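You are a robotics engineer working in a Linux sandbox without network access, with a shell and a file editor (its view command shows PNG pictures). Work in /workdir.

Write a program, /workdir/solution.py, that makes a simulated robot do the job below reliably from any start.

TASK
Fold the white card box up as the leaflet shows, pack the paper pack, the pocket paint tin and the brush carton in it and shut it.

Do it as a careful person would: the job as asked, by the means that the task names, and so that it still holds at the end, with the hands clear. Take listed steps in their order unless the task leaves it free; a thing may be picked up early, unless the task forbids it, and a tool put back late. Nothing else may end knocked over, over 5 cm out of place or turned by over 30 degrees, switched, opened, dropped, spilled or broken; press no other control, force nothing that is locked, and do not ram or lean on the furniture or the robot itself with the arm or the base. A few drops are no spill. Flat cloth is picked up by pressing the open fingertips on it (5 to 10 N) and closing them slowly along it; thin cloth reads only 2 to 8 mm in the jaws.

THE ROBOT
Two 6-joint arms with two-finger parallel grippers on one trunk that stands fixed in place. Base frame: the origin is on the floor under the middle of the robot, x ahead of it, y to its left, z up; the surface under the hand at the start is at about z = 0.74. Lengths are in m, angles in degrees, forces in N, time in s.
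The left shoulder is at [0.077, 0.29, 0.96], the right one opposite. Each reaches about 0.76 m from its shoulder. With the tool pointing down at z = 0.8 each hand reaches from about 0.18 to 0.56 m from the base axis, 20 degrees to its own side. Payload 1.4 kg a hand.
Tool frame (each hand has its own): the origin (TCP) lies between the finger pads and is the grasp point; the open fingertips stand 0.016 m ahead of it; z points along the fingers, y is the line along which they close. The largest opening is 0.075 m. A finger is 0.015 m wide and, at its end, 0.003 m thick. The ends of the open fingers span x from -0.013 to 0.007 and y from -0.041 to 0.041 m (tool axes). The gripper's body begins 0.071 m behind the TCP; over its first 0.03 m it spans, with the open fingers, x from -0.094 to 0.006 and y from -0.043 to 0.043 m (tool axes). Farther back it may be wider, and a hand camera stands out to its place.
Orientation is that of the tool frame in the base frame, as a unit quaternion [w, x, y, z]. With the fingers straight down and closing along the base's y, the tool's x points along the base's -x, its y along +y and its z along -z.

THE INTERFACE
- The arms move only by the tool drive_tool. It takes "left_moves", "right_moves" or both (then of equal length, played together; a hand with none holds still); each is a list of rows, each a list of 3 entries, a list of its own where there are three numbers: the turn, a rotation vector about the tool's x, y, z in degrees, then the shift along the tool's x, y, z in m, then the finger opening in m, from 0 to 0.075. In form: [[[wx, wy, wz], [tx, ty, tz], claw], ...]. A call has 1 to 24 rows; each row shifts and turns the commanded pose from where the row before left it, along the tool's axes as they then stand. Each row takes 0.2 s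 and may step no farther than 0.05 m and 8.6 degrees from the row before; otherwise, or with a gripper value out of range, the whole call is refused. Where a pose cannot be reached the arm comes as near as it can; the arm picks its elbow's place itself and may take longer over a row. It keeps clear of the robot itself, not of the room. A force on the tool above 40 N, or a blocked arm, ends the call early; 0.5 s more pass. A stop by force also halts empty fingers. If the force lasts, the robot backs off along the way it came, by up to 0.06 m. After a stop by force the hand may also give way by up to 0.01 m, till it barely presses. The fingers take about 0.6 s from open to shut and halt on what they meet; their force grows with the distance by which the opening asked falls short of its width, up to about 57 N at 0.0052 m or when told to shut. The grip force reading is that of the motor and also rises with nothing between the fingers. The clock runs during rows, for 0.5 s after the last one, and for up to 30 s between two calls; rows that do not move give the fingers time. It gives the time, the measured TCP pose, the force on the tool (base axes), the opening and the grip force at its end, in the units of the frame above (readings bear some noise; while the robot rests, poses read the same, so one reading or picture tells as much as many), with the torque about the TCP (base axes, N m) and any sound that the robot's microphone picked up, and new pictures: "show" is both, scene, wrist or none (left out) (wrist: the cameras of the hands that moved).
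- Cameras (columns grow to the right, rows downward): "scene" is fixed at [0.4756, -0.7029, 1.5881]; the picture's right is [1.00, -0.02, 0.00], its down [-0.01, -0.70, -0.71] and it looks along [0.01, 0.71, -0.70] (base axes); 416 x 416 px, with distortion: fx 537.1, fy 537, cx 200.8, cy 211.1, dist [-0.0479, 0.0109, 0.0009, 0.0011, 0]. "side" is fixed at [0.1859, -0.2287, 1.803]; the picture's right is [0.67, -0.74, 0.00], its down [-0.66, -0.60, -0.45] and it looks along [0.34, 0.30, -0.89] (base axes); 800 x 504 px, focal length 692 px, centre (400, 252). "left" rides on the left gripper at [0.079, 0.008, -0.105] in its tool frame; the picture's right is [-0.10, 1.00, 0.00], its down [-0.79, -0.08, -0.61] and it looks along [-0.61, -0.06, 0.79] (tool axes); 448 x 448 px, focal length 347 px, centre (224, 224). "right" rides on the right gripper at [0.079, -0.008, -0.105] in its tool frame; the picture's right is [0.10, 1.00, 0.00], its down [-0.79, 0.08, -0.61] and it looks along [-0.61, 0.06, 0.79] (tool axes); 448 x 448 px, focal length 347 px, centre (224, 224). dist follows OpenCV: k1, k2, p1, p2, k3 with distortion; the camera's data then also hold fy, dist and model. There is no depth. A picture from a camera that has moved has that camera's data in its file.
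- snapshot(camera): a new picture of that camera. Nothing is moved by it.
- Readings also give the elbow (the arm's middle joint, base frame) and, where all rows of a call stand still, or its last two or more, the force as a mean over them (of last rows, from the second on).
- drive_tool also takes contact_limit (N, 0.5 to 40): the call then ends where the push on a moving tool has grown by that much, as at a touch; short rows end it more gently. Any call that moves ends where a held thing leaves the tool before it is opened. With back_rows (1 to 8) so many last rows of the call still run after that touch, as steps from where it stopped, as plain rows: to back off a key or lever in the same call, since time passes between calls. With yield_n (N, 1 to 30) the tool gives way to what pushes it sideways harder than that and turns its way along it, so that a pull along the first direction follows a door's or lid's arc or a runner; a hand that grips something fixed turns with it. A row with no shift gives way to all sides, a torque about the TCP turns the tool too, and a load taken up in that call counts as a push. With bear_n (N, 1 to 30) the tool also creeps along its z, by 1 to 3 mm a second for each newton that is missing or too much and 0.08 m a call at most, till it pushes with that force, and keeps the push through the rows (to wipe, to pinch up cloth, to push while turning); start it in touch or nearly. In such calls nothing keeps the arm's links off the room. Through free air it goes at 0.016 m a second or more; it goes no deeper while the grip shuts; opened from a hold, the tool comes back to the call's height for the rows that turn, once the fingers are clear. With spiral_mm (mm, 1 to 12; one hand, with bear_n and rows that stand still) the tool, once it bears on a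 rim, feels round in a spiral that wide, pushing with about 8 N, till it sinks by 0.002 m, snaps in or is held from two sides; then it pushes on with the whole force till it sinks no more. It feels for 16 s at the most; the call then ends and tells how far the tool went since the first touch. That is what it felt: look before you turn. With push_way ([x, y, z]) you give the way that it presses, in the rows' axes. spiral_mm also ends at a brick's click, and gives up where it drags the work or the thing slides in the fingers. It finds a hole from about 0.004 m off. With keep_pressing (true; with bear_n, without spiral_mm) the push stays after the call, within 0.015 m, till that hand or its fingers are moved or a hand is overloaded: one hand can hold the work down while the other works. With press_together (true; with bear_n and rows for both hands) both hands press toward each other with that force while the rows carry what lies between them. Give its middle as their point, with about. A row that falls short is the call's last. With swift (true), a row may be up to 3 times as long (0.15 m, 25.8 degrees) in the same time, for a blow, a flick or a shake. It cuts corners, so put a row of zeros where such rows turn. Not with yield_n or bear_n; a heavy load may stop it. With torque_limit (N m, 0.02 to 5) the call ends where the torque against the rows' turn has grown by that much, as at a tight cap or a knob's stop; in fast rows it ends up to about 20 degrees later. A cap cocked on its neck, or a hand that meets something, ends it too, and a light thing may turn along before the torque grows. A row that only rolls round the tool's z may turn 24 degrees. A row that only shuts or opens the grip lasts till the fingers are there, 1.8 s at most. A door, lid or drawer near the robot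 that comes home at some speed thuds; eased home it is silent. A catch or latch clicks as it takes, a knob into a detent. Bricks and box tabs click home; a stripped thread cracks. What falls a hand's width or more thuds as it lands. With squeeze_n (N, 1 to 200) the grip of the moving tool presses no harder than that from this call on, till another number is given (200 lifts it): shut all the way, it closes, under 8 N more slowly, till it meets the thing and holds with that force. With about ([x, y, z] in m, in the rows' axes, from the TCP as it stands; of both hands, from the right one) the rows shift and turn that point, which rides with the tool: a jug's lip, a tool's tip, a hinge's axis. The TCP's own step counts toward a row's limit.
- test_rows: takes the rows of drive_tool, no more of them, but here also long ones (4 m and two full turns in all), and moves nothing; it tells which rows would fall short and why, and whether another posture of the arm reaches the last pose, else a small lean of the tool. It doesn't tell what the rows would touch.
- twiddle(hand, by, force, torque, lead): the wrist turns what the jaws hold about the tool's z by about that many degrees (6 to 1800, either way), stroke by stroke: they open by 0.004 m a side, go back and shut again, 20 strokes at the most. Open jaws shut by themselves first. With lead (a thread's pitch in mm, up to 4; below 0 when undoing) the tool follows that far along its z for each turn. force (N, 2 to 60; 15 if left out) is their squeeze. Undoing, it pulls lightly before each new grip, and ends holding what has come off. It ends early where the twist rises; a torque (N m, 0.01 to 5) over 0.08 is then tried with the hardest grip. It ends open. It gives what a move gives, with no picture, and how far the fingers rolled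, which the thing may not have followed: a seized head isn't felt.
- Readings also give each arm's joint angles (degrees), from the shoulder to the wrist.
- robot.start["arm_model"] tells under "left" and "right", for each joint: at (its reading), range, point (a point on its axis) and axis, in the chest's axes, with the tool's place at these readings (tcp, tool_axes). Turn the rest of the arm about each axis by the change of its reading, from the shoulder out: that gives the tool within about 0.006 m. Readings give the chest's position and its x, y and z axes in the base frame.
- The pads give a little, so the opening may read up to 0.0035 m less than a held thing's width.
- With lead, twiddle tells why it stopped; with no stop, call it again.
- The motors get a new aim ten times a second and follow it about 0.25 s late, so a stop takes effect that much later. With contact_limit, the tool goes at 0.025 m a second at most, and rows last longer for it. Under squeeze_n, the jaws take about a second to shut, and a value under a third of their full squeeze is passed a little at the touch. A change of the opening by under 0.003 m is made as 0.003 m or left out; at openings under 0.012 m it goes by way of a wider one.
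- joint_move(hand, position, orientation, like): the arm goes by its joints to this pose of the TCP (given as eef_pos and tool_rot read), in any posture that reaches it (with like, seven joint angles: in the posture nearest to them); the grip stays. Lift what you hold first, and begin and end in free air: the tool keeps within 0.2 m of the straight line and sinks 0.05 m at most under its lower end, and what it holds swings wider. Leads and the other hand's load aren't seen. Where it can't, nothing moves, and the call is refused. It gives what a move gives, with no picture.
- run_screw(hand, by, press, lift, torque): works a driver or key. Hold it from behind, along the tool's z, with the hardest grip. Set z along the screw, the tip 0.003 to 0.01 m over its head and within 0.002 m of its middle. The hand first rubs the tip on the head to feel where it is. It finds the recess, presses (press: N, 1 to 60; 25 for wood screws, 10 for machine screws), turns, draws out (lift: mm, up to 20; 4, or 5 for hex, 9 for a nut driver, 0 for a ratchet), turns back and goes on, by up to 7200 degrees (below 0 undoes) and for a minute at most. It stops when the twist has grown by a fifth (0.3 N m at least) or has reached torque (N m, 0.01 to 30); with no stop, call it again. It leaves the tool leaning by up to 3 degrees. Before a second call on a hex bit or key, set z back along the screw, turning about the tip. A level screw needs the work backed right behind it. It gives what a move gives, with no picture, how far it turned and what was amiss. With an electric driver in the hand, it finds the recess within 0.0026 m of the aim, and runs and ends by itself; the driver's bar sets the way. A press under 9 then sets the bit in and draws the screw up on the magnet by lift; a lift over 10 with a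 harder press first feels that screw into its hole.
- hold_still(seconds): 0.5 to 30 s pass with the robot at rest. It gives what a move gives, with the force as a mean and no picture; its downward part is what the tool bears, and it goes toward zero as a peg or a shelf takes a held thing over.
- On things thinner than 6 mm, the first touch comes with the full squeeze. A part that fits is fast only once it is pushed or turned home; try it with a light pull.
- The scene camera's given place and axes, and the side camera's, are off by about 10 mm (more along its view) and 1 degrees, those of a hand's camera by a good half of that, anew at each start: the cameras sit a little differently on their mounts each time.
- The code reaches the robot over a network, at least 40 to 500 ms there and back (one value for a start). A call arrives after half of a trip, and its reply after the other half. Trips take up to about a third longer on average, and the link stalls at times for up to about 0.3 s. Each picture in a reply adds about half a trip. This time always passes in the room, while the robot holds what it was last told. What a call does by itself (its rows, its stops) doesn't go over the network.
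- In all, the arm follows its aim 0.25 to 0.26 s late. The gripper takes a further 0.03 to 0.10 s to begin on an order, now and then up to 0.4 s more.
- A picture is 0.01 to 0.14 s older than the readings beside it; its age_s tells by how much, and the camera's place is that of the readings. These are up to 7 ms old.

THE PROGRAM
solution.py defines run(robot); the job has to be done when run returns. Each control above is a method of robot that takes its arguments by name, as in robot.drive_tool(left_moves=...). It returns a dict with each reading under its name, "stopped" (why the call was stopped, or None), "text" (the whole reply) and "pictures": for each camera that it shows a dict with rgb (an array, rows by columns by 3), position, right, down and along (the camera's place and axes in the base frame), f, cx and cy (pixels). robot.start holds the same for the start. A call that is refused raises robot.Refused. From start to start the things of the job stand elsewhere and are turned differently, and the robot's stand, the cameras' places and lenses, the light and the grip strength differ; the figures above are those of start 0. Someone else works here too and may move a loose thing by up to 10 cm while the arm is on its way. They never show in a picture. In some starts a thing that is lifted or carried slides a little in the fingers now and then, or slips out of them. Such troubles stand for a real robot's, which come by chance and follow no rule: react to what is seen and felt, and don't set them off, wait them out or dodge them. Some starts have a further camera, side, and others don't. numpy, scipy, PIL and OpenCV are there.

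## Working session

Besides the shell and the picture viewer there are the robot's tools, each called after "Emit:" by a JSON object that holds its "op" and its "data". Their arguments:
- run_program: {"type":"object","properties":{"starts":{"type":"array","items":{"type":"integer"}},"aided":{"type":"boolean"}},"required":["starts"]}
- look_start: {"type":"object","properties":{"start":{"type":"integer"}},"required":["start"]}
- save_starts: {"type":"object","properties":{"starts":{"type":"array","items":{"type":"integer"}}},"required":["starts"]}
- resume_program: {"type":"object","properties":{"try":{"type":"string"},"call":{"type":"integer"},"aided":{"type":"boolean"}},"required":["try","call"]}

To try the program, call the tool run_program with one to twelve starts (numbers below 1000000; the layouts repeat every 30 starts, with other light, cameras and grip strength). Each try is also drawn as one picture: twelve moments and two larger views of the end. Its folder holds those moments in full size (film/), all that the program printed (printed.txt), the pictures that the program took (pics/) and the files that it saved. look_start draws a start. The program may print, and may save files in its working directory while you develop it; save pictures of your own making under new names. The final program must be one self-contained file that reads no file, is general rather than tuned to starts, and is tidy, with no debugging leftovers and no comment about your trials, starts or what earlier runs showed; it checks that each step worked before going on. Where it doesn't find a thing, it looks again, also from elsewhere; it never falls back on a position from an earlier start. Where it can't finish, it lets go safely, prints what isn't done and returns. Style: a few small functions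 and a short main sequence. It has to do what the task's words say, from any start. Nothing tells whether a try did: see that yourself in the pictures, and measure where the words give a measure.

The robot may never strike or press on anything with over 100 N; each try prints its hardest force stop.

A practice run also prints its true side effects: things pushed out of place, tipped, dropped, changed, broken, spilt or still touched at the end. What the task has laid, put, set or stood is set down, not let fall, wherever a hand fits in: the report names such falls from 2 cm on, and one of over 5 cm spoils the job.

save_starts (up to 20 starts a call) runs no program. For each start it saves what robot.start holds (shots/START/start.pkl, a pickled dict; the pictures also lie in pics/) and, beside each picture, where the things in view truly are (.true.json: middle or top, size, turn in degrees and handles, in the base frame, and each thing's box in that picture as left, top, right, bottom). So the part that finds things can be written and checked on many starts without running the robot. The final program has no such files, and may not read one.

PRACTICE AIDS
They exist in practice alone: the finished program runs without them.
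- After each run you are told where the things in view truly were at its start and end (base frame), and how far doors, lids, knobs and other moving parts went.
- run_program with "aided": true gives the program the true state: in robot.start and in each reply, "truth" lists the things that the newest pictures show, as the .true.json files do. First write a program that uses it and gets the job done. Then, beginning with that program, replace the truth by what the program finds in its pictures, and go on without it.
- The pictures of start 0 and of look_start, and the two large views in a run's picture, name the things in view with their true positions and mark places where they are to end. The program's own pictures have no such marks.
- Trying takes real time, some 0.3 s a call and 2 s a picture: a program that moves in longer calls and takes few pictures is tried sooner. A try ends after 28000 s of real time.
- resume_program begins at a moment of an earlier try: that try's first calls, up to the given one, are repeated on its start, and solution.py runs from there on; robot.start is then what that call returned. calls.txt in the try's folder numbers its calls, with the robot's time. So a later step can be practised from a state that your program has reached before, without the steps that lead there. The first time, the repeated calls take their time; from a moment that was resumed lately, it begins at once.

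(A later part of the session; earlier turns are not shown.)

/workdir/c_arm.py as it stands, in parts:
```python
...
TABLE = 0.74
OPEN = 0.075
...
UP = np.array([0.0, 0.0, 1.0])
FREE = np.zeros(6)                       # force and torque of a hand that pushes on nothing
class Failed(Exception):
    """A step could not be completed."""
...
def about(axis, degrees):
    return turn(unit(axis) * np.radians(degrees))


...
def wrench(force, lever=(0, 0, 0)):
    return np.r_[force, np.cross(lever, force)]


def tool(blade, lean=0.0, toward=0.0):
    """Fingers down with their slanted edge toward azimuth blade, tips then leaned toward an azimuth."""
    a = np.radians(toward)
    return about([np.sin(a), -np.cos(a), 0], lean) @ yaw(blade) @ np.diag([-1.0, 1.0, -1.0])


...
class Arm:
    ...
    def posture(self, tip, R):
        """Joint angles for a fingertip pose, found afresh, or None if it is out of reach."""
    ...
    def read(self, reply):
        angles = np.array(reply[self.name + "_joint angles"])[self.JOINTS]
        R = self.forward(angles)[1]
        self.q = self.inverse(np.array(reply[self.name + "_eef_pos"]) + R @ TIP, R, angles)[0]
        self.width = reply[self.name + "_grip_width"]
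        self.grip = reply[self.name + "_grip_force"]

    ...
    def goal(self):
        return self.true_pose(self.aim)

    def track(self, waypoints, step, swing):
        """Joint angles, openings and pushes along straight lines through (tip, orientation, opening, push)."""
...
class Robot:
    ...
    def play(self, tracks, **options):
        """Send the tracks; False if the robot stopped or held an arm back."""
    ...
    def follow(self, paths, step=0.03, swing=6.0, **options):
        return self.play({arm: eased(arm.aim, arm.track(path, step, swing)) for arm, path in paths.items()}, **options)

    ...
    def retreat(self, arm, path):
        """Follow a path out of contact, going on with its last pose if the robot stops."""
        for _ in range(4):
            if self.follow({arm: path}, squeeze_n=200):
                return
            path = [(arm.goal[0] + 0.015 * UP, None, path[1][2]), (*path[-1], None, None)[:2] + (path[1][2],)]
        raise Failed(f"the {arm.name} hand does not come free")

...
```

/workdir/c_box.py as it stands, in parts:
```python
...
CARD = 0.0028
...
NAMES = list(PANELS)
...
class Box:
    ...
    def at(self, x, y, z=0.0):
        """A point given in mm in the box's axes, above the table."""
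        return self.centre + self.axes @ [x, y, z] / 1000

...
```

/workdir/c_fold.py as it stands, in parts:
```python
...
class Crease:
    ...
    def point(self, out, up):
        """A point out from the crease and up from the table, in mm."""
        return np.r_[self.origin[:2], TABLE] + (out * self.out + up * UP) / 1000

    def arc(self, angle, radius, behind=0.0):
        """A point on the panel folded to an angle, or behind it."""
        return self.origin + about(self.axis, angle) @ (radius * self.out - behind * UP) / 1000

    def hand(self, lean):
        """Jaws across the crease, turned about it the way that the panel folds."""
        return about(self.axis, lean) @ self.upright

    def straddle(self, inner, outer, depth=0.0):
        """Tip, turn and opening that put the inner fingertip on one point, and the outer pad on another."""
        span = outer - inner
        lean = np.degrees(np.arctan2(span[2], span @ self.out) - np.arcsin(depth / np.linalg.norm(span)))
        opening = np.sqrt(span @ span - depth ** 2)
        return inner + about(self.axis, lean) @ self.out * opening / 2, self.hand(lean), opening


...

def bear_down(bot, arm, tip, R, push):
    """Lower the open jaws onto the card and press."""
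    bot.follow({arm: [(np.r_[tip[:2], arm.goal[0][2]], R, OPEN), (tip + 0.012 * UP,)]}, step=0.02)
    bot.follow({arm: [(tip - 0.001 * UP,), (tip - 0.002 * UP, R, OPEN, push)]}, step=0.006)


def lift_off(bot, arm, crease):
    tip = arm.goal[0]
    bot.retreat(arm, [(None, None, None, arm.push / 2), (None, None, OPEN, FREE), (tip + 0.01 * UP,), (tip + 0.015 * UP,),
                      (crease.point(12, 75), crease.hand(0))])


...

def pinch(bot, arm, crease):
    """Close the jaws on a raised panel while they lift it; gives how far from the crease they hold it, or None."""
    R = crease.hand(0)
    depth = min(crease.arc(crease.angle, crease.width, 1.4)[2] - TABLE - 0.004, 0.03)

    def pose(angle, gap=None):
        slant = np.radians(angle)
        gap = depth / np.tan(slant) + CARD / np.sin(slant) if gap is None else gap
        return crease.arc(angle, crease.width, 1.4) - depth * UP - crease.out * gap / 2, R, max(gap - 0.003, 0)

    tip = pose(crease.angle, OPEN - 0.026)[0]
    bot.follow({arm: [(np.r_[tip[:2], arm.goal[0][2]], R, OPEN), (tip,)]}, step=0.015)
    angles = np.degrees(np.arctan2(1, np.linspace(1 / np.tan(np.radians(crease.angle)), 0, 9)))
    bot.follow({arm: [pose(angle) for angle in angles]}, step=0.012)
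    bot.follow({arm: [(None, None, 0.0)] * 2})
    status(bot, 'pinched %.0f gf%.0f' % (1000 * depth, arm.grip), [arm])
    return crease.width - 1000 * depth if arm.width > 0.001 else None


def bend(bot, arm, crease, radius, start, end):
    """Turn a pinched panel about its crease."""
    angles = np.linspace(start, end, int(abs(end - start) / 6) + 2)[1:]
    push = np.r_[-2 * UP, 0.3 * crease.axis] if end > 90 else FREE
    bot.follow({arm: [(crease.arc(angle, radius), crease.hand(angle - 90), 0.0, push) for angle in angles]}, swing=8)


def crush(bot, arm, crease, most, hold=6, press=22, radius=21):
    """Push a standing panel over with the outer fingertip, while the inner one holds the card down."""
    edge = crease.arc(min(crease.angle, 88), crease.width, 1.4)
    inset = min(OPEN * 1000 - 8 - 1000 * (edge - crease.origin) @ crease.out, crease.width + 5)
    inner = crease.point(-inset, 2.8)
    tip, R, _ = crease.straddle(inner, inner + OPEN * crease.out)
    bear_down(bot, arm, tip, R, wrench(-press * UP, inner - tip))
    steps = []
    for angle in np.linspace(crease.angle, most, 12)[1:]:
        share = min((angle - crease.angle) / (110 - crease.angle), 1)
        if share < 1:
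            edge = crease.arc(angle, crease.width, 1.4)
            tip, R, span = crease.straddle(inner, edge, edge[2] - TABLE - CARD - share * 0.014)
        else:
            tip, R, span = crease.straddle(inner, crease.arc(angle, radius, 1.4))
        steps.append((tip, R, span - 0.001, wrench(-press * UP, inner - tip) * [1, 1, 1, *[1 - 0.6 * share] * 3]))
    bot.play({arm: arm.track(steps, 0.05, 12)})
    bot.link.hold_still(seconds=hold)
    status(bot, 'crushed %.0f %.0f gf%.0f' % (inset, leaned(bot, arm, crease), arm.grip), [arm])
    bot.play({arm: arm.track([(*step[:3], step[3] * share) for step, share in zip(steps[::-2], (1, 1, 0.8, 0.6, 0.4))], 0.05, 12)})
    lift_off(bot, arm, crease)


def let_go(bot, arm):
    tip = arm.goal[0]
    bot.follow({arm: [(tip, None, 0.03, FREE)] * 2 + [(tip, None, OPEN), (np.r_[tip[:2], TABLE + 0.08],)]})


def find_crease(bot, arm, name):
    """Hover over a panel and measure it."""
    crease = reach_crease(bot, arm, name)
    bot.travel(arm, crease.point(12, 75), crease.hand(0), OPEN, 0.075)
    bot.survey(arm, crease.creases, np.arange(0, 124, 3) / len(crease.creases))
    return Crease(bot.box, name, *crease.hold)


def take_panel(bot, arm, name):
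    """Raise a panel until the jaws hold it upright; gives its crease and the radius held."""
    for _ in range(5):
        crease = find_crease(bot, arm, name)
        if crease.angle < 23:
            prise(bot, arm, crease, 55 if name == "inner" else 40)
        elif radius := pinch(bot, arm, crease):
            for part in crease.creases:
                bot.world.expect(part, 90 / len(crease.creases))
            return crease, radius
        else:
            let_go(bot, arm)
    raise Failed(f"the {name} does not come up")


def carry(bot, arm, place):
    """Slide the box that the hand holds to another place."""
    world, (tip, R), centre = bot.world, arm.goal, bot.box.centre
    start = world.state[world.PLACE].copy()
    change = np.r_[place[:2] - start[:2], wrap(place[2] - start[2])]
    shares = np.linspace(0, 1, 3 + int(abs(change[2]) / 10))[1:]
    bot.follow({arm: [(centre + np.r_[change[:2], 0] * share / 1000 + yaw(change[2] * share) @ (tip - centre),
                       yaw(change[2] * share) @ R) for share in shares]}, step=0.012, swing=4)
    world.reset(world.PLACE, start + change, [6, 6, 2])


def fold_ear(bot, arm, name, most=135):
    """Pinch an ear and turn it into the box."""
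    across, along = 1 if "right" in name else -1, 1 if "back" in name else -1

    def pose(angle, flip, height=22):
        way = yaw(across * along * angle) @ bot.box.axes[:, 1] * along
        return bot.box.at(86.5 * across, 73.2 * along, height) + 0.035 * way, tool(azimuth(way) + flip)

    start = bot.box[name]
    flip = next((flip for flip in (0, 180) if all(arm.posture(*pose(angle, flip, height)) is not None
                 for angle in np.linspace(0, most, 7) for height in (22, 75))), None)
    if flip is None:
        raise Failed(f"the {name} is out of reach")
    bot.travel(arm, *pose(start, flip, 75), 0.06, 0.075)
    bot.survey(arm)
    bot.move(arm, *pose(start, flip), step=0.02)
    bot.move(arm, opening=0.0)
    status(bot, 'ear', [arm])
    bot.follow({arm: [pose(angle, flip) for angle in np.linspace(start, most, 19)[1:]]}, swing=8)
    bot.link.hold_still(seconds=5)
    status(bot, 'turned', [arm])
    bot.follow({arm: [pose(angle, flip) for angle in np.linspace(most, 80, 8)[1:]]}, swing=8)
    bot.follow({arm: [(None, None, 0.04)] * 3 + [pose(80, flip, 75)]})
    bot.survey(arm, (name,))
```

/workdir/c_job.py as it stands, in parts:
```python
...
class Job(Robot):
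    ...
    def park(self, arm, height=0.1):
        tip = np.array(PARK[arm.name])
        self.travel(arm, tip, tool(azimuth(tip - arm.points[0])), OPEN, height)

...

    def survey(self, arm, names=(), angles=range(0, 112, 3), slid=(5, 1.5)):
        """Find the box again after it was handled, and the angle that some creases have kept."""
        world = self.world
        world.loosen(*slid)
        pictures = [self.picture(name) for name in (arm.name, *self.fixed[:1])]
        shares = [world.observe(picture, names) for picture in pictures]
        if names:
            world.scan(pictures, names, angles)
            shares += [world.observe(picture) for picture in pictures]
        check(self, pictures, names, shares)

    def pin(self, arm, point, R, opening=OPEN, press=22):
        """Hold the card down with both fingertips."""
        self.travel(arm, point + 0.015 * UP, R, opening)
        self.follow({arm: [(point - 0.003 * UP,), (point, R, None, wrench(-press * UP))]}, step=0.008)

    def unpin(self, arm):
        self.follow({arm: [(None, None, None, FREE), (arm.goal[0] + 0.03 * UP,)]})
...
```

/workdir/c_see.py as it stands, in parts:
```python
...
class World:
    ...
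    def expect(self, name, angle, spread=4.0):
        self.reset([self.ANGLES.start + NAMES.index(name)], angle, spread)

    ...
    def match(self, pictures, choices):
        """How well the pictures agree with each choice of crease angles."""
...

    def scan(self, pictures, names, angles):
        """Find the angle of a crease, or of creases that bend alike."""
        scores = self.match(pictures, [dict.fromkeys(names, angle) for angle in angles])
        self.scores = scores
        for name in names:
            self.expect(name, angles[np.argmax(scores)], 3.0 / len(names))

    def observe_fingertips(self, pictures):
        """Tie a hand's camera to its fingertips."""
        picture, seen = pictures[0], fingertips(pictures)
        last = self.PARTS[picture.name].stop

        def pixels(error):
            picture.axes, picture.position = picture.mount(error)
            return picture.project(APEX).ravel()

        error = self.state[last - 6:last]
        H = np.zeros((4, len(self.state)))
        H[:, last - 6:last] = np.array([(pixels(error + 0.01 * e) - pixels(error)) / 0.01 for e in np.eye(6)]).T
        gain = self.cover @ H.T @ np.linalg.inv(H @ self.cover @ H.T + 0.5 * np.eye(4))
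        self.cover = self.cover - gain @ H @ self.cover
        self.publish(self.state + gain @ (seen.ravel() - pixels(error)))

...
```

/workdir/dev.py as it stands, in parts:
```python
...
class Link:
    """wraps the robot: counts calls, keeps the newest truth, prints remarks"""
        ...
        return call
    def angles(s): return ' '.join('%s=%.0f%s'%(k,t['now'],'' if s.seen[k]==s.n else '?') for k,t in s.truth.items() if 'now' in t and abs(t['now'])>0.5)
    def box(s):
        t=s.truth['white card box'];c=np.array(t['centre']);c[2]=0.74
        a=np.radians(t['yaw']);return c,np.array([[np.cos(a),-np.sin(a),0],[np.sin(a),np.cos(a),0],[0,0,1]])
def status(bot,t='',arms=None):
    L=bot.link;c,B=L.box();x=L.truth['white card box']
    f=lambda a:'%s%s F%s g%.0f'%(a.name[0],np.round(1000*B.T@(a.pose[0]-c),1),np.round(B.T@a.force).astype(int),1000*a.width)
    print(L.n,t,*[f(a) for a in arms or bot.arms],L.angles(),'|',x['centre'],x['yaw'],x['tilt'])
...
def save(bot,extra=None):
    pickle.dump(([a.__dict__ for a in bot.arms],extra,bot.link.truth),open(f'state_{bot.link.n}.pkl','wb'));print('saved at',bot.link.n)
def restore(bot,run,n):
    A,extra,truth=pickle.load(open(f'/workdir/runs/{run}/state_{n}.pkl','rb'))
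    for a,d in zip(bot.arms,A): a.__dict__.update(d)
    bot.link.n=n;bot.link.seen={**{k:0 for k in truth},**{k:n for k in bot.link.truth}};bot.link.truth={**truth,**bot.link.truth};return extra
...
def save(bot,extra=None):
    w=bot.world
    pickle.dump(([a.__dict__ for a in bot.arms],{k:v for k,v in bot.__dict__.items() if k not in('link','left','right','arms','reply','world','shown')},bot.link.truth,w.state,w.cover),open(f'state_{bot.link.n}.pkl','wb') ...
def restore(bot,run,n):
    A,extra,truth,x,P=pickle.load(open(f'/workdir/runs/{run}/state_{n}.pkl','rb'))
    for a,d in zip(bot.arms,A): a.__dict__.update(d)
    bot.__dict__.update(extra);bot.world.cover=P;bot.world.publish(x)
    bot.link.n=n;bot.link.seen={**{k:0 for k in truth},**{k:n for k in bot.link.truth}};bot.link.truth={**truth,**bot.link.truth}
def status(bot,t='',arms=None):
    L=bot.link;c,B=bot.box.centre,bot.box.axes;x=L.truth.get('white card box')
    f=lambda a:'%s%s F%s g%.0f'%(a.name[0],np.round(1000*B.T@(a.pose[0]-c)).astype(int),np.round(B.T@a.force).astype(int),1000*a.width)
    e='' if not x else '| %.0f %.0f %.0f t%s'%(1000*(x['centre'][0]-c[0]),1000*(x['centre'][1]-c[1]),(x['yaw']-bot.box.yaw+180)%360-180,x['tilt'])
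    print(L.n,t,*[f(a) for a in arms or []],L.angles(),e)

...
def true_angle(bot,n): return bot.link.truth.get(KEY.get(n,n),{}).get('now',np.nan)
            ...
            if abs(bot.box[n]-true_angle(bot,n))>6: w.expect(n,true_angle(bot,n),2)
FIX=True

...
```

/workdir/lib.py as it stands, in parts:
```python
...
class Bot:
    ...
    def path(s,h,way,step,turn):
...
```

View /workdir/v/a.png

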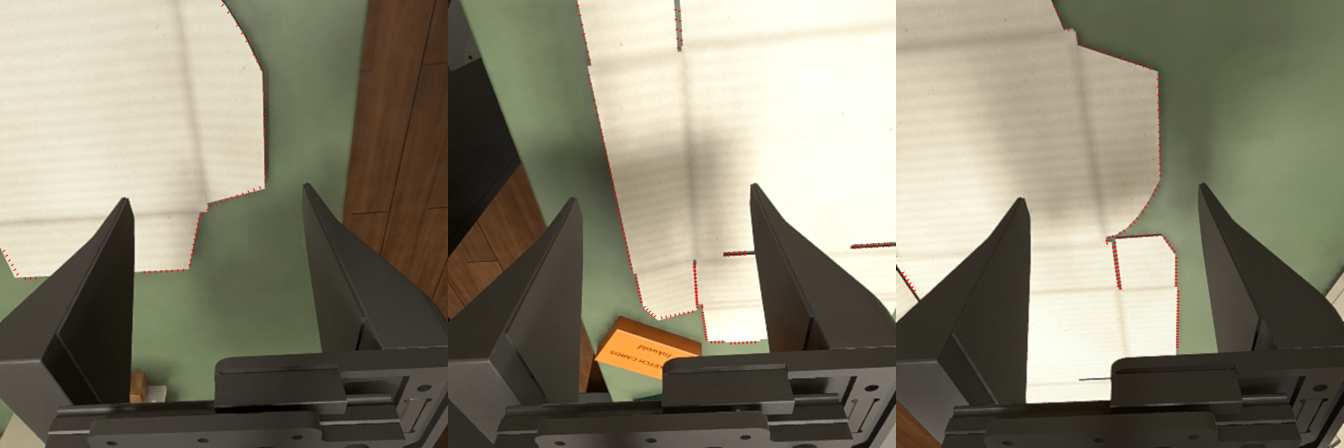

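```bash
cd /workdir; python3 - <<'E'
s=open('c_fold.py').read()
a=s.index("def bear_down(");b=s.index("def pinch(")
s=s[:a]+'''def sprung(peak):
    """The angle that a crease keeps after it was bent to a peak."""
    return max(0.68 * (peak - 18), 0.0)


def bear_down(bot, arm, tip, R, push):
    """Lower the open jaws onto the card and press."""
    bot.follow({arm: [(np.r_[tip[:2], arm.goal[0][2]], R, OPEN), (tip + 0.012 * UP,)]}, step=0.02)
    return bot.follow({arm: [(tip - 0.001 * UP,), (tip - 0.002 * UP, R, OPEN, push)]}, step=0.006, swing=4)


def lift_off(bot, arm, crease):
    tip = arm.goal[0]
    bot.retreat(arm, [(None, None, OPEN, arm.push / 2), (None, None, OPEN, FREE), (tip + 0.01 * UP,), (tip + 0.015 * UP,),
                      (crease.point(12, 75), crease.hand(0))])


def prise(bot, arm, crease, most=46, squeeze=12):
    """Lift a panel by its edge, with the inner fingertip holding the card down."""
    start = crease.angle if crease.angle > 4 else 0
    edge = crease.arc(start, crease.width, 1.4)
    depth = edge[2] - TABLE
    inner = edge + (CARD - depth) * UP - (OPEN - 0.007) * crease.out
    tip, R, _ = crease.straddle(inner, edge + 0.007 * crease.out, depth)
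    bear_down(bot, arm, tip, R, wrench(-19 * UP, 0.5 * (inner - tip)))
    tip, R, span = crease.straddle(inner, edge, depth)
    bot.follow({arm: [(tip - 0.002 * UP, R, span - 0.015)] * 3}, squeeze_n=squeeze)
    t = '%.0f/%.0f gf%.0f' % (1000 * arm.width, 1000 * span, arm.grip)
    crease.expect(bot, crease.angle + 3, 6)
    if arm.width > span - 0.011:
        inner = edge + (CARD - depth) * UP - arm.width * crease.out
        steps = []
        for share in np.linspace(1, 6, 6) / 6:
            angle = start + most * share
            edge = crease.arc(angle, crease.width, 1.4)
            tip, R, span = crease.straddle(inner, edge, depth)
            raising = about(crease.axis, angle) @ UP * 4 * min((angle - start) / 15, 1)
            steps.append((tip - 0.002 * UP, R, span - 0.015,
                          wrench(-27 * UP - 4.5 * share * crease.out, inner - tip) + wrench(raising, edge - tip)))
        bot.play({arm: arm.track(steps, 0.05, 16)})
        if arm.grip > 2:
            R = arm.pose[1]
            height = 0.004 + arm.width * abs(R[2, 1]) + depth * abs(R[2, 2])
            crease.expect(bot, max(sprung(np.degrees(np.arcsin(min(1000 * height / crease.width, 1)))), start), 3)
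        print('  prise', t, 'lean %.0f g%.0f/%.0f gf%.0f' % (leaned(bot, arm, crease), 1000 * arm.width, 1000 * arm.opening, arm.grip),
              [true_angle(bot, n) for n in crease.creases], 'guess %.0f' % bot.box[crease.name])
    lift_off(bot, arm, crease)


'''+s[b:]
s=s.replace('''    def hand(self, lean):''','''    def expect(self, bot, angle, spread):
        bot.world.expect(self.name, angle - sum(bot.box[name] for name in self.creases[:-1]), spread)

    def hand(self, lean):''')
s=s.replace("bot.survey(arm, crease.creases, np.arange(0, 124, 3) / len(crease.creases))","bot.survey(arm, crease.creases)")
s=s.replace("""            for part in crease.creases:
                bot.world.expect(part, 90 / len(crease.creases))
""","""            crease.expect(bot, sprung(90), 8)
""")
s=s.replace('prise(bot, arm, crease, 55 if name == "inner" else 40)','prise(bot, arm, crease)')
s=s.replace("""        else:
            let_go(bot, arm)""","""        else:
            crease.expect(bot, crease.angle, 12)
            let_go(bot, arm)""")
s=s.replace("""    bot.follow({arm: [(None, None, 0.0)] * 2})
    status(bot, 'pinched""","""    bot.follow({arm: [(None, None, 0.0)] * 4})
    status(bot, 'pinched""")
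s=s.replace("""for angle in angles]}, swing=8)


def crush""","""for angle in angles]}, swing=8)
    crease.expect(bot, sprung(max(start, end)), 8)


def crush""")
s=s.replace("""    lift_off(bot, arm, crease)


def let_go""","""    crease.expect(bot, sprung(most - 5), 8)
    lift_off(bot, arm, crease)


def let_go""")
s=s.replace("    bear_down(bot, arm, tip, R, wrench(-press * UP, inner - tip))\n    steps = []\n    for angle in np.linspace(crease.angle, most","    bear_down(bot, arm, tip, R, wrench(-19 * UP, inner - tip))\n    steps = []\n    for angle in np.linspace(crease.angle, most").replace("hold=6, press=22","hold=6, press=25")
open('c_fold.py','w').write(s)
s=open('c_arm.py').read()
s=s.replace("path = [(arm.goal[0] + 0.015 * UP, None, path[1][2]), (*path[-1], None, None)[:2] + (path[1][2],)]","path = [(arm.goal[0] + 0.015 * UP, None, path[0][2]), path[-1]]")
open('c_arm.py','w').write(s)
s=open('c_see.py').read()
a=s.index("    def scan(self");b=s.index("    def observe_fingertips")
s=s[:a]+'''    def scan(self, pictures, name):
        """Find the angle of a crease, trusting the pictures more than what was expected."""
        index, angles = self.ANGLES.start + NAMES.index(name), np.arange(0, 126, 3)
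        surprise = (angles - self.state[index]) ** 2 / (self.cover[index, index] + 1)
        scores = self.match(pictures, [{name: angle} for angle in angles]) - 4 * np.log1p(surprise / 4)
        self.expect(name, angles[np.argmax(scores)], 3.0)

'''+s[b:]
open('c_see.py','w').write(s)
s=open('c_job.py').read()
s=s.replace("names=(), angles=range(0, 112, 3), slid=(5, 1.5)","names=(), slid=(7, 1.5)")
s=s.replace("""            world.scan(pictures, names, angles)
""","""            for name in names[::-1]:
                world.scan(pictures, name)
""")
open('c_job.py','w').write(s)
E
sed -i "s/prise(bot,L,find_crease(bot,L,n),58 if n=='inner' else 44)/prise(bot,L,find_crease(bot,L,n))/" runs/037_start18/solution.py; cp runs/037_start18/solution.py solution.py; sed -i 's/^FIX=True/FIX=False/' dev.py
```

```text
(no output)
```

Emit:
{"op": "resume_program", "data": {"try": "016_start18", "call": 18, "aided": true}}

```text
start 18: the program ran to its end; ended at 345 s after 131 calls; force stops 0; side effects: none; picture: runs/039_start18/film.png
truly, at the start (base frame, m): white card box middle [0.425, 0.082, 0.741], turned 0.0 degrees; paper pack middle [0.293, -0.107, 0.748], turned 147.0 degrees; white card box inside top [0.425, 0.083, 0.743], turned 0.0 degrees; pocket paint tin middle [0.311, -0.221, 0.749], turned -162.0 degrees; brush carton middle [0.585, -0.137, 0.748], turned -134.0 degrees; white card box left side middle [0.313, 0.081, 0.741], turned to 0.0 degrees (shut 90.0, open 0.0); white card box left back ear middle [0.313, 0.182, 0.741], turned to 0.0 degrees (shut 90.0, open 0.0); white card box left front ear middle [0.313, -0.021, 0.741], turned to -0.0 degrees (shut 90.0, open 0.0); white card box back wall middle [0.424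, 0.183, 0.741], turned to -0.0 degrees (shut 90.0, open 0.0); white card box front wall middle [0.425, -0.02, 0.741], turned to -0.0 degrees (shut 90.0, open 0.0); white card box wall top middle [0.425, -0.049, 0.741], turned to -0.0 degrees (shut 90.0, open 0.0); white card box left lid wing middle [0.323, 0.283, 0.741], turned to 0.0 degrees (shut 90.0, open 0.0); white card box inner wall middle [0.425, -0.077, 0.741], turned to -0.0 degrees (shut 90.0, open 0.0); white card box lid middle [0.424, 0.28, 0.741], turned to 0.0 degrees (shut 90.0, open 0.0); white card box right side middle [0.536, 0.082, 0.741], turned to 0.0 degrees (shut 90.0, open 0.0); white card box right back ear middle [0.536, 0.183, 0.741], turned to 0.0 degrees (shut 90.0, open 0.0)
truly, at the end (base frame, m): white card box middle [0.394, 0.195, 0.742], turned -2.0 degrees; paper pack middle [0.293, -0.107, 0.748], turned 147.0 degrees; white card box inside top [0.394, 0.196, 0.743], turned -2.0 degrees; pocket paint tin middle [0.311, -0.221, 0.749], turned -162.0 degrees; brush carton middle [0.585, -0.137, 0.748], turned -134.0 degrees; white card box right side middle [0.484, 0.192, 0.766], turned to 81.5 degrees (shut 90.0, open 0.0); white card box right back ear middle [0.487, 0.293, 0.766], turned to -0.2 degrees (shut 90.0, open 0.0); white card box right front ear middle [0.481, 0.09, 0.766], turned to -0.2 degrees (shut 90.0, open 0.0); white card box back wall middle [0.397, 0.296, 0.742], turned to -0.0 degrees (shut 90.0, open 0.0); white card box front wall middle [0.391, 0.093, 0.742], turned to 0.0 degrees (shut 90.0, open 0.0); white card box right lid wing middle [0.499, 0.393, 0.748], turned to 19.9 degrees (shut 90.0, open 0.0); white card box wall top middle [0.39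, 0.065, 0.742], turned to 0.2 degrees (shut 90.0, open 0.0); white card box lid middle [0.399, 0.393, 0.742], turned to 0.0 degrees (shut 90.0, open 0.0); white card box left side middle [0.29, 0.198, 0.759], turned to 45.2 degrees (shut 90.0, open 0.0); white card box inner wall middle [0.39, 0.038, 0.751], turned to 21.1 degrees (shut 90.0, open 0.0); white card box left back ear middle [0.293, 0.299, 0.759], turned to 0.0 degrees (shut 90.0, open 0.0)
truly, parts that move: white card box left side turns from 90 (shut) to 0 (open) degrees: 0 at the start, 0 to 87.2 on the way, 45.2 at the end; white card box left back ear turns from 90 (shut) to 0 (open) degrees: 0 at the start, 0 to 0 on the way, 0 at the end; white card box left front ear turns from 90 (shut) to 0 (open) degrees: -0 at the start, -0 to -0 on the way, 0 at the end; white card box back wall turns from 90 (shut) to 0 (open) degrees: -0 at the start, -0.1 to 0.8 on the way, -0 at the end; white card box front wall turns from 90 (shut) to 0 (open) degrees: -0 at the start, -0.1 to 0.2 on the way, 0 at the end; white card box wall top turns from 90 (shut) to 0 (open) degrees: -0 at the start, -0 to 13 on the way, 0.2 at the end; white card box left lid wing turns from 90 (shut) to 0 (open) degrees: 0 at the start, 0 to 53.5 on the way, 22.7 at the end; white card box inner wall turns from 90 (shut) to 0 (open) degrees: -0 at the start, -0 to 51.1 on the way, 21.1 at the end
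21 see L 0/0 at 415 82 0 
  prise 66/68 gf9 lean 32 g60/46 gf8 [46.5] guess 19
29 see L 18/18 at 413 82 0 
  prise 66/67 gf10 lean 31 g55/42 gf8 [66.1] guess 33
37 see L 30/30 at 412 82 0 
40 pinched 21 gf6 l(-83,29,31)F(0,1,-4)g5 L=80 R=1 | 21 -5 -0 t1
45 see R 1/1 at 411 198 0 
  prise 69/68 gf14 lean 27 g63/49 gf9 [42.4] guess 15
53 see R 16/16 at 406 198 0 
  prise 66/67 gf8 lean 25 g56/43 gf9 [56.1] guess 24
61 see RW -0/0 at 392 199 -0 
  prise 66/68 gf15 lean 21 g48/46 gf0 [7.9] guess 3
69 see RW 4/8 at 387 198 0 
  prise 68/68 gf12 lean 20 g60/46 gf8 [48.9] guess 17
77 see flap 0/0 at 379 197 0 
  prise 66/68 gf14 lean 25 g60/46 gf8 [44.6] guess 19
85 see flap 18/18 at 379 198 0 
  prise 66/68 gf10 lean 23 g56/41 gf3 [62.2] guess 32
93 see LW 0/0 at 379 197 0 
  prise 66/68 gf10 lean 24 g45/46 gf0 [5.5] guess 3
101 see LW 4/6 at 378 196 0 
  prise 65/68 gf16 lean 26 g58/44 gf6 [53.5] guess 23
109 see top 1/0 inner 1/0 at 377 196 0 
  prise 68/68 gf14 lean 31 g61/48 gf8 [13.0, 33.4] guess 18
117 see top 0/0 inner 12/11 at 377 197 0 
  prise 68/68 gf11 lean 30 g59/46 gf9 [8.1, 51.1] guess 27
125 see R 24/24 at 378 197 -0 
128 pinched 16 gf9 l(88,32,37)F(0,-0,0)g3 L=45 LW=23? inner=21 R=88 flap=28? RW=20 | 19 3 -1 t0
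131 held l(66,33,33)F(1,-1,1)g3 L=45 LW=23? inner=21 R=118 flap=28? RW=20 | 16 3 -1 t0
136 see R 69/70 at 380 197 -1 
140 see R 69/70 at 379 197 -1 
144 crushed 48 17 gf5 l(50,32,3)F(0,0,-26)g32 L=45 LW=23? inner=21 R=138 RB=-8 flap=28? RF=-8 RW=20 | 18 -1 -0 t0
149 see R 78/82 at 376 196 -1 
saved at 149
```

```bash
cd /workdir; python3 - <<'E'
s=open('c_fold.py').read()
s=s.replace('''def carry(bot''','''def fold_panel(bot, arm, name, least, peak):
    """Fold a panel so far past upright that it keeps the least angle when it springs back."""
    for _ in range(9):
        crease = find_crease(bot, arm, name)
        if crease.angle > least:
            return
        if crease.angle < 23:
            prise(bot, arm, crease)
        elif crease.angle > 60:
            crush(bot, arm, crease, peak)
        else:
            if radius := pinch(bot, arm, crease):
                most = 125
                while most < peak and arm.posture(crease.arc(most + 5, radius), crease.hand(most - 80)) is not None:
                    most += 5
                bend(bot, arm, crease, radius, 90, most)
                bot.link.hold_still(seconds=4)
                status(bot, 'bent %d' % most, [arm])
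                bend(bot, arm, crease, radius, most, 90)
            else:
                crease.expect(bot, crease.angle, 12)
            let_go(bot, arm)
    raise Failed(f"the {name} does not stay up")


def carry(bot''')
s=s.replace("hold=6, press=25","hold=4, press=25")
s=s.replace("    bot.survey(arm, (name,))","    bot.world.expect(name, sprung(most), 10)\n    bot.survey(arm, (name,))")
open('c_fold.py','w').write(s)
s=open('dev.py').read()
s=s.replace("""    def angles(s): return ' '.join('%s=%.0f%s'%(k,t['now'],'' if s.seen[k]==s.n else '?') for k,t in s.truth.items() if 'now' in t and abs(t['now'])>0.5)""",
"""    def angles(s):
        old=s.__dict__.setdefault('old',{});new={k:t['now'] for k,t in s.truth.items() if 'now' in t and abs(t['now']-old.get(k,0))>2.5};old.update(new)
        return ' '.join('%s=%.0f'%x for x in new.items())""")
open('dev.py','w').write(s)
E
cat > solution.py <<'E'
import sys; sys.path.insert(0,'/workdir')
from c_fold import *
from dev import *
def run(robot):
    bot=Job(Link(robot));L,R=bot.arms;w=bot.world
    restore(bot,'039_start18',149);bot.link.angles()
    fold_panel(bot,L,'left side',74,135)
    fold_panel(bot,L,'left wing',86,160)
    fold_panel(bot,L,'right wing',86,150)
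    fold_panel(bot,L,'flap',94,165)
    save(bot)
    bot.pin(R,bot.box.at(0,-105,2.8),bot.box.axes@tool(90,30,90));status(bot,'pin',[R])
    for n in('left back ear','right back ear','right front ear','left front ear'): fold_ear(bot,L,n);save(bot)
    bot.unpin(R);bot.park(R)
    save(bot)
E
```

```text
(no output)
```

Emit:
{"op": "resume_program", "data": {"try": "039_start18", "call": 149, "aided": true}}

```text
start 18: the program crashed; ended at 575 s after 116 calls; force stops 0; side effects: kit box front is still touched; picture: runs/040_start18/film.png
truly, at the start (base frame, m): white card box middle [0.425, 0.082, 0.741], turned 0.0 degrees; paper pack middle [0.293, -0.107, 0.748], turned 147.0 degrees; white card box inside top [0.425, 0.083, 0.743], turned 0.0 degrees; pocket paint tin middle [0.311, -0.221, 0.749], turned -162.0 degrees; brush carton middle [0.585, -0.137, 0.748], turned -134.0 degrees; white card box left side middle [0.313, 0.081, 0.741], turned to 0.0 degrees (shut 90.0, open 0.0); white card box left back ear middle [0.313, 0.182, 0.741], turned to 0.0 degrees (shut 90.0, open 0.0); white card box left front ear middle [0.313, -0.021, 0.741], turned to -0.0 degrees (shut 90.0, open 0.0); white card box back wall middle [0.424, 0.183, 0.741], turned to -0.0 degrees (shut 90.0, open 0.0); white card box front wall middle [0.425, -0.02, 0.741], turned to -0.0 degrees (shut 90.0, open 0.0); white card box wall top middle [0.425, -0.049, 0.741], turned to -0.0 degrees (shut 90.0, open 0.0); white card box left lid wing middle [0.323, 0.283, 0.741], turned to 0.0 degrees (shut 90.0, open 0.0); white card box inner wall middle [0.425, -0.077, 0.741], turned to -0.0 degrees (shut 90.0, open 0.0); white card box lid middle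 [0.424, 0.28, 0.741], turned to 0.0 degrees (shut 90.0, open 0.0); white card box right side middle [0.536, 0.082, 0.741], turned to 0.0 degrees (shut 90.0, open 0.0); white card box right back ear middle [0.536, 0.183, 0.741], turned to 0.0 degrees (shut 90.0, open 0.0)
truly, at the end (base frame, m): white card box middle [0.373, 0.192, 0.742], turned -3.0 degrees; paper pack middle [0.293, -0.107, 0.748], turned 147.0 degrees; white card box inside top [0.373, 0.194, 0.743], turned -3.0 degrees; pocket paint tin middle [0.311, -0.221, 0.749], turned -162.0 degrees; brush carton middle [0.585, -0.137, 0.748], turned -134.0 degrees; white card box wall top middle [0.367, 0.062, 0.742], turned to 2.7 degrees (shut 90.0, open 0.0); white card box front wall middle [0.368, 0.091, 0.741], turned to 0.0 degrees (shut 90.0, open 0.0); white card box inner wall middle [0.365, 0.036, 0.75], turned to 15.7 degrees (shut 90.0, open 0.0); white card box right front ear middle [0.458, 0.086, 0.766], turned to -0.2 degrees (shut 90.0, open 0.0); white card box left front ear middle [0.276, 0.094, 0.766], turned to -0.4 degrees (shut 90.0, open 0.0); white card box right side middle [0.463, 0.188, 0.766], turned to 81.7 degrees (shut 90.0, open 0.0); white card box right back ear middle [0.441, 0.271, 0.77], turned to 71.6 degrees (shut 90.0, open 0.0); white card box left side middle [0.281, 0.197, 0.766], turned to 77.0 degrees (shut 90.0, open 0.0); white card box left back ear middle [0.311, 0.274, 0.772], turned to 78.3 degrees (shut 90.0, open 0.0); white card box back wall middle [0.378, 0.294, 0.742], turned to -0.2 degrees (shut 90.0, open 0.0); white card box lid middle [0.382, 0.39, 0.745], turned to 3.1 degrees (shut 90.0, open 0.0)
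truly, parts that move: white card box left side turns from 90 (shut) to 0 (open) degrees: 0 at the start, 0 to 133.5 on the way, 77 at the end; white card box left back ear turns from 90 (shut) to 0 (open) degrees: 0 at the start, -0.5 to 134.5 on the way, 78.3 at the end; white card box left front ear turns from 90 (shut) to 0 (open) degrees: -0 at the start, -0.4 to -0 on the way, -0.4 at the end; white card box back wall turns from 90 (shut) to 0 (open) degrees: -0 at the start, -1.9 to 1 on the way, -0.2 at the end; white card box front wall turns from 90 (shut) to 0 (open) degrees: -0 at the start, -0.4 to 0.4 on the way, 0 at the end; white card box wall top turns from 90 (shut) to 0 (open) degrees: -0 at the start, -0 to 17.3 on the way, 2.7 at the end; white card box left lid wing turns from 90 (shut) to 0 (open) degrees: 0 at the start, 0 to 152.2 on the way, 88.8 at the end; white card box inner wall turns from 90 (shut) to 0 (open) degrees: -0 at the start, -0 to 41.6 on the way, 15.7 at the end
 | 26 -2 -1 t0
163 see L 76/77 at 375 200 -1 [0.  0.8 1.  0.8]
166 see LW 31/33 at 375 200 -1 
169 pinched 17 gf27 l(-79,215,27)F(-0,-0,-4)g2 L=76 LW=86 | 18 1 -1 t3
171 bent 130 l(-64,215,17)F(-2,-0,-1)g2 LW=129 | 22 -0 -1 t0
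176 see LW 76/74 at 371 197 -2 
180 crushed 46 16 gf0 l(-52,216,7)F(0,-0,-26)g28 LW=152 | 17 -1 -0 t0
185 see LW 90/89 at 371 196 -2 
189 see RW 17/17 at 371 196 -2 
  prise 70/68 gf14 lean 18 g60/44 gf9 [58.3] guess 27
197 see RW 25/26 at 361 194 -2 
200 pinched 14 gf13 l(82,217,29)F(1,1,-3)g3 LW=89 RW=89 | 13 3 -1 t0
202 bent 140 l(64,216,24)F(-3,-2,2)g3 RW=140 | 14 2 -2 t0
207 see RW 78/81 at 362 197 -3 [0.9 0.7 0.6 0.8]
211 crushed 46 17 gf0 l(40,207,-0)F(0,1,-23)g28 RW=153 | 17 -1 -0 t0
216 see RW 87/90 at 361 197 -2 [0.6 0.8 0.7 0.8]
219 see flap 29/30 at 361 197 -2 
222 pinched 16 gf10 l(1,271,27)F(0,0,0)g3 flap=88 RW=90 | 14 3 -1 t0
224 bent 165 l(27,242,70)F(5,6,-9)g10 lid=18 flap=141 RW=85 | 12 -0 -4 t17
229 see flap 89/82 at 354 199 -3 
233 crushed 46 12 gf0 l(-3,236,4)F(-1,1,-28)g25 lid=2 flap=166 | 18 -0 -1 t0
238 see flap 103/98 at 354 196 -3 
saved at 238
242 pin r(-6,-112,3)F(-1,0,-21)g75 flap=98 | 18 -0 -1 t0
245 see at 353 196 -3 
247 ear l(-86,109,20)F(0,-1,-7)g2 L=90 | 19 -0 -1 t0
249 turned l(-61,48,21)F(0,0,-0)g2 LB=134 | 19 -0 -1 t0
253 see LB 81/78 at 355 197 -3 [0.7 0.5 0.6 0.5]
saved at 253
256 see at 354 197 -3 
258 ear l(89,108,21)F(-0,-0,-3)g2 L=77 LB=78 R=90 | 17 -1 -1 t0
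260 turned l(60,54,24)F(1,-3,-0)g2 R=84 RB=123 | 16 0 -0 t0
264 see RB 70/72 at 353 197 -3 
saved at 264
  STOP 265 stopped in row 17 (left hand): the arm was blocked (hand on the other arm); the commanded pose is now the measured one
Traceback (most recent call last):
  File "solution.py", line 13, in run
    for n in('left back ear','right back ear','right front ear','left front ear'): fold_ear(bot,L,n);save(bot)
                                                                                   ~~~~~~~~^^^^^^^^^
  File "/workdir/c_fold.py", line 237, in fold_ear
    bot.travel(arm, *pose(start, flip, 75), 0.06, 0.075)
    ~~~~~~~~~~^^^^^^^^^^^^^^^^^^^^^^^^^^^^^^^^^^^^^^^^^^
  File "/workdir/c_job.py", line 44, in travel
    raise Failed(f"the {arm.name} hand cannot get there")
c_arm.Failed: the left hand cannot get there
```

View /workdir/runs/040_start18/film.png

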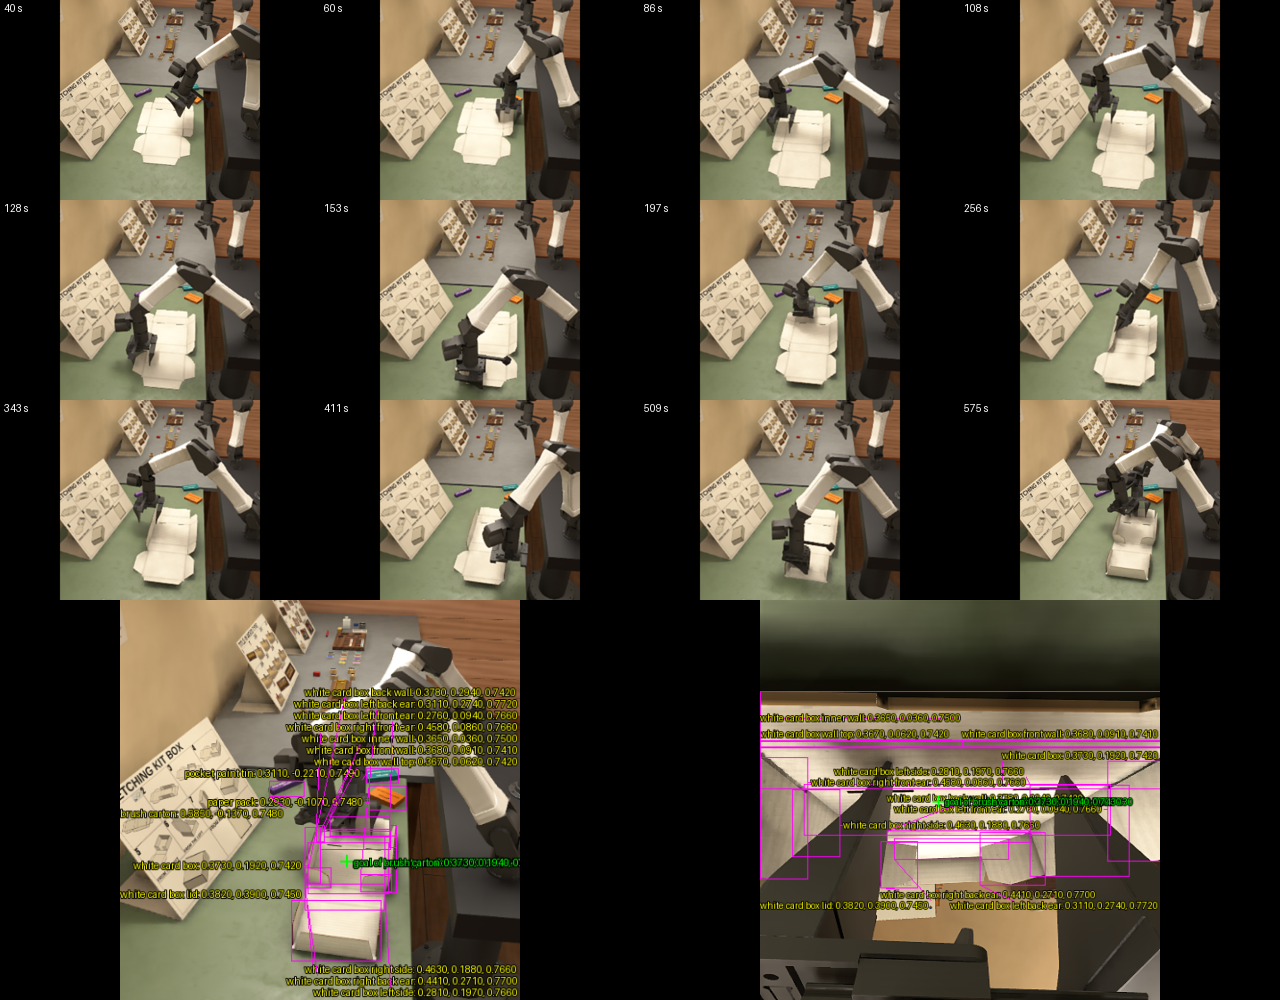

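```bash
cd /workdir; ls runs/040_start18/*.pkl | grep state; head -16 runs/040_start18/printed.txt; cat t_guard.py | head -50
```

```text
runs/040_start18/state_238.pkl
runs/040_start18/state_253.pkl
runs/040_start18/state_264.pkl
153 see L 45/45 at 376 197 -1 
156 pinched 30 gf38 l(-85,30,23)F(-0,-0,-1)g2 L=86 LW=33 | 19 -2 -1 t3
158 bent 135 l(-69,30,12)F(0,0,1)g2 L=134 | 26 -2 -1 t0
163 see L 76/77 at 375 200 -1 [0.  0.8 1.  0.8]
166 see LW 31/33 at 375 200 -1 
169 pinched 17 gf27 l(-79,215,27)F(-0,-0,-4)g2 L=76 LW=86 | 18 1 -1 t3
171 bent 130 l(-64,215,17)F(-2,-0,-1)g2 LW=129 | 22 -0 -1 t0
176 see LW 76/74 at 371 197 -2 
180 crushed 46 16 gf0 l(-52,216,7)F(0,-0,-26)g28 LW=152 | 17 -1 -0 t0
185 see LW 90/89 at 371 196 -2 
189 see RW 17/17 at 371 196 -2 
  prise 70/68 gf14 lean 18 g60/44 gf9 [58.3] guess 27
197 see RW 25/26 at 361 194 -2 
200 pinched 14 gf13 l(82,217,29)F(1,1,-3)g3 LW=89 RW=89 | 13 3 -1 t0
202 bent 140 l(64,216,24)F(-3,-2,2)g3 RW=140 | 14 2 -2 t0
207 see RW 78/81 at 362 197 -3 [0.9 0.7 0.6 0.8]
from c_arm import *
import pickle,glob
from scipy.optimize import least_squares
log,model,chest=pickle.load(open('runs/023_start18/guard.pkl','rb'))
st=pickle.load(open('shots/18/start.pkl','rb'))
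L,R=Arm(st,'left'),Arm(st,'right')
D=[];free=[]
for pl,RL,path,text in log:
    m=re.search(r'\(row (\d+): the arm would meet the other arm; short by ([\d.]+) m',text)
    if 'left hand' in text: continue
    if m and int(m[1])>2:
        k=int(m[1])-2;s=min(float(m[2]),0.012)
        d=unit(path[0][0]-path[1][0]);p=path[k][0]+d*0.005
        D.append((L.posture(pl,RL),R.posture(p,path[k][1]),float(m[2])))
    elif 'every row' in text: free.append((L.posture(pl,RL),R.posture(*path[-1])))
D=[d for d in D if d[1] is not None]
print(len(D),len(free),np.percentile([d[2] for d in D],[5,25,50,75,95]))
F=[(L.forward(a),R.forward(b)) for a,b,_ in D]
pickle.dump(F,open('v/F.pkl','wb'))
print('tipdist',np.percentile([np.linalg.norm(a[0]-b[0]) for a,b in F],[0,5,25,50,75,95,100]).round(3))
t,Rr,P,A=F[0][0];print(((P-t)@Rr).round(3))
def seg(a,b,n=15):return np.linspace(a,b,n)
def dist(A,B):return np.linalg.norm(A[:,None]-B[None],axis=2).min()
for name,f in dict(tool=lambda a:seg(a[0]-a[1]@TIP,a[2][5]),tool4=lambda a:np.r_[seg(a[0]-a[1]@TIP,a[2][4]),seg(a[2][4],a[2][3]),seg(a[2][3],a[2][2])]).items():
    print(name,np.percentile([dist(f(a),f(b)) for a,b in F],[0,5,25,50,75,95,100]).round(3))
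FF=[(L.forward(a),R.forward(b)) for a,b in free if a is not None and b is not None]


def balls(x,F):
    T,Rr,P,A=[np.array(v) for v in zip(*F)]
    tl=lambda *v:T+Rr@np.array(v)
    u=np.linspace(0,1,9)[:,None]
    rod=lambda a,b:a[:,None]+(b-a)[:,None]*u
    j5=tl(-.046,0,-.182)
    w4=P[:,3]+A[:,3]*np.sum((j5-P[:,3])*A[:,3],1)[:,None];e=P[:,2]+A[:,2]*np.sum((j5-P[:,2])*A[:,2],1)[:,None];s=P[:,1]+A[:,1]*np.sum((j5-P[:,1])*A[:,1],1)[:,None]
    ends=[(tl(0,0,-.01),tl(-.03,0,-.08)),(tl(-.046,0,x[7]),j5),(j5+A[:,4]*x[8],j5+A[:,4]*x[9]),(j5+A[:,4]*x[10],w4),(w4,e),(e,s),(tl(0.03,0,-.13),tl(x[11],0,x[12]))]
    return np.concatenate([rod(*e) for e in ends],1),np.repeat(x[:7],9)
def gap(x,F,who=False):
    a,ra=balls(x,[f[0] for f in F]);b,rb=balls(x,[f[1] for f in F])
    G=(np.linalg.norm(a[:,:,None]-b[:,None],axis=3)-ra[:,None]-rb).reshape(len(a),-1)
    return G.argmin(1) if who else G.min(1)
x0=np.array([.015,.047,.035,.035,.04,.04,.02,-.12,-.04,.04,0,.085,-.12])
best=None;rng=np.random.default_rng(0)
for k in range(8):
    r=least_squares(lambda x:np.r_[gap(x,F),np.minimum(gap(x,FF),0),0.1*(x-x0)],x0+rng.normal(0,.012,13)*(k>0),loss='soft_l1',f_scale=.005)
    if best is None or r.cost<best.cost:best=r
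x=best.x;print(x.round(3));g=gap(x,F);print(np.percentile(g,[0,5,25,50,75,95,100]).round(3))
w=gap(x,F,True);print(np.bincount(np.r_[w//63//9,w%63//9]),np.percentile(gap(x,FF),[0,5,25]))
```

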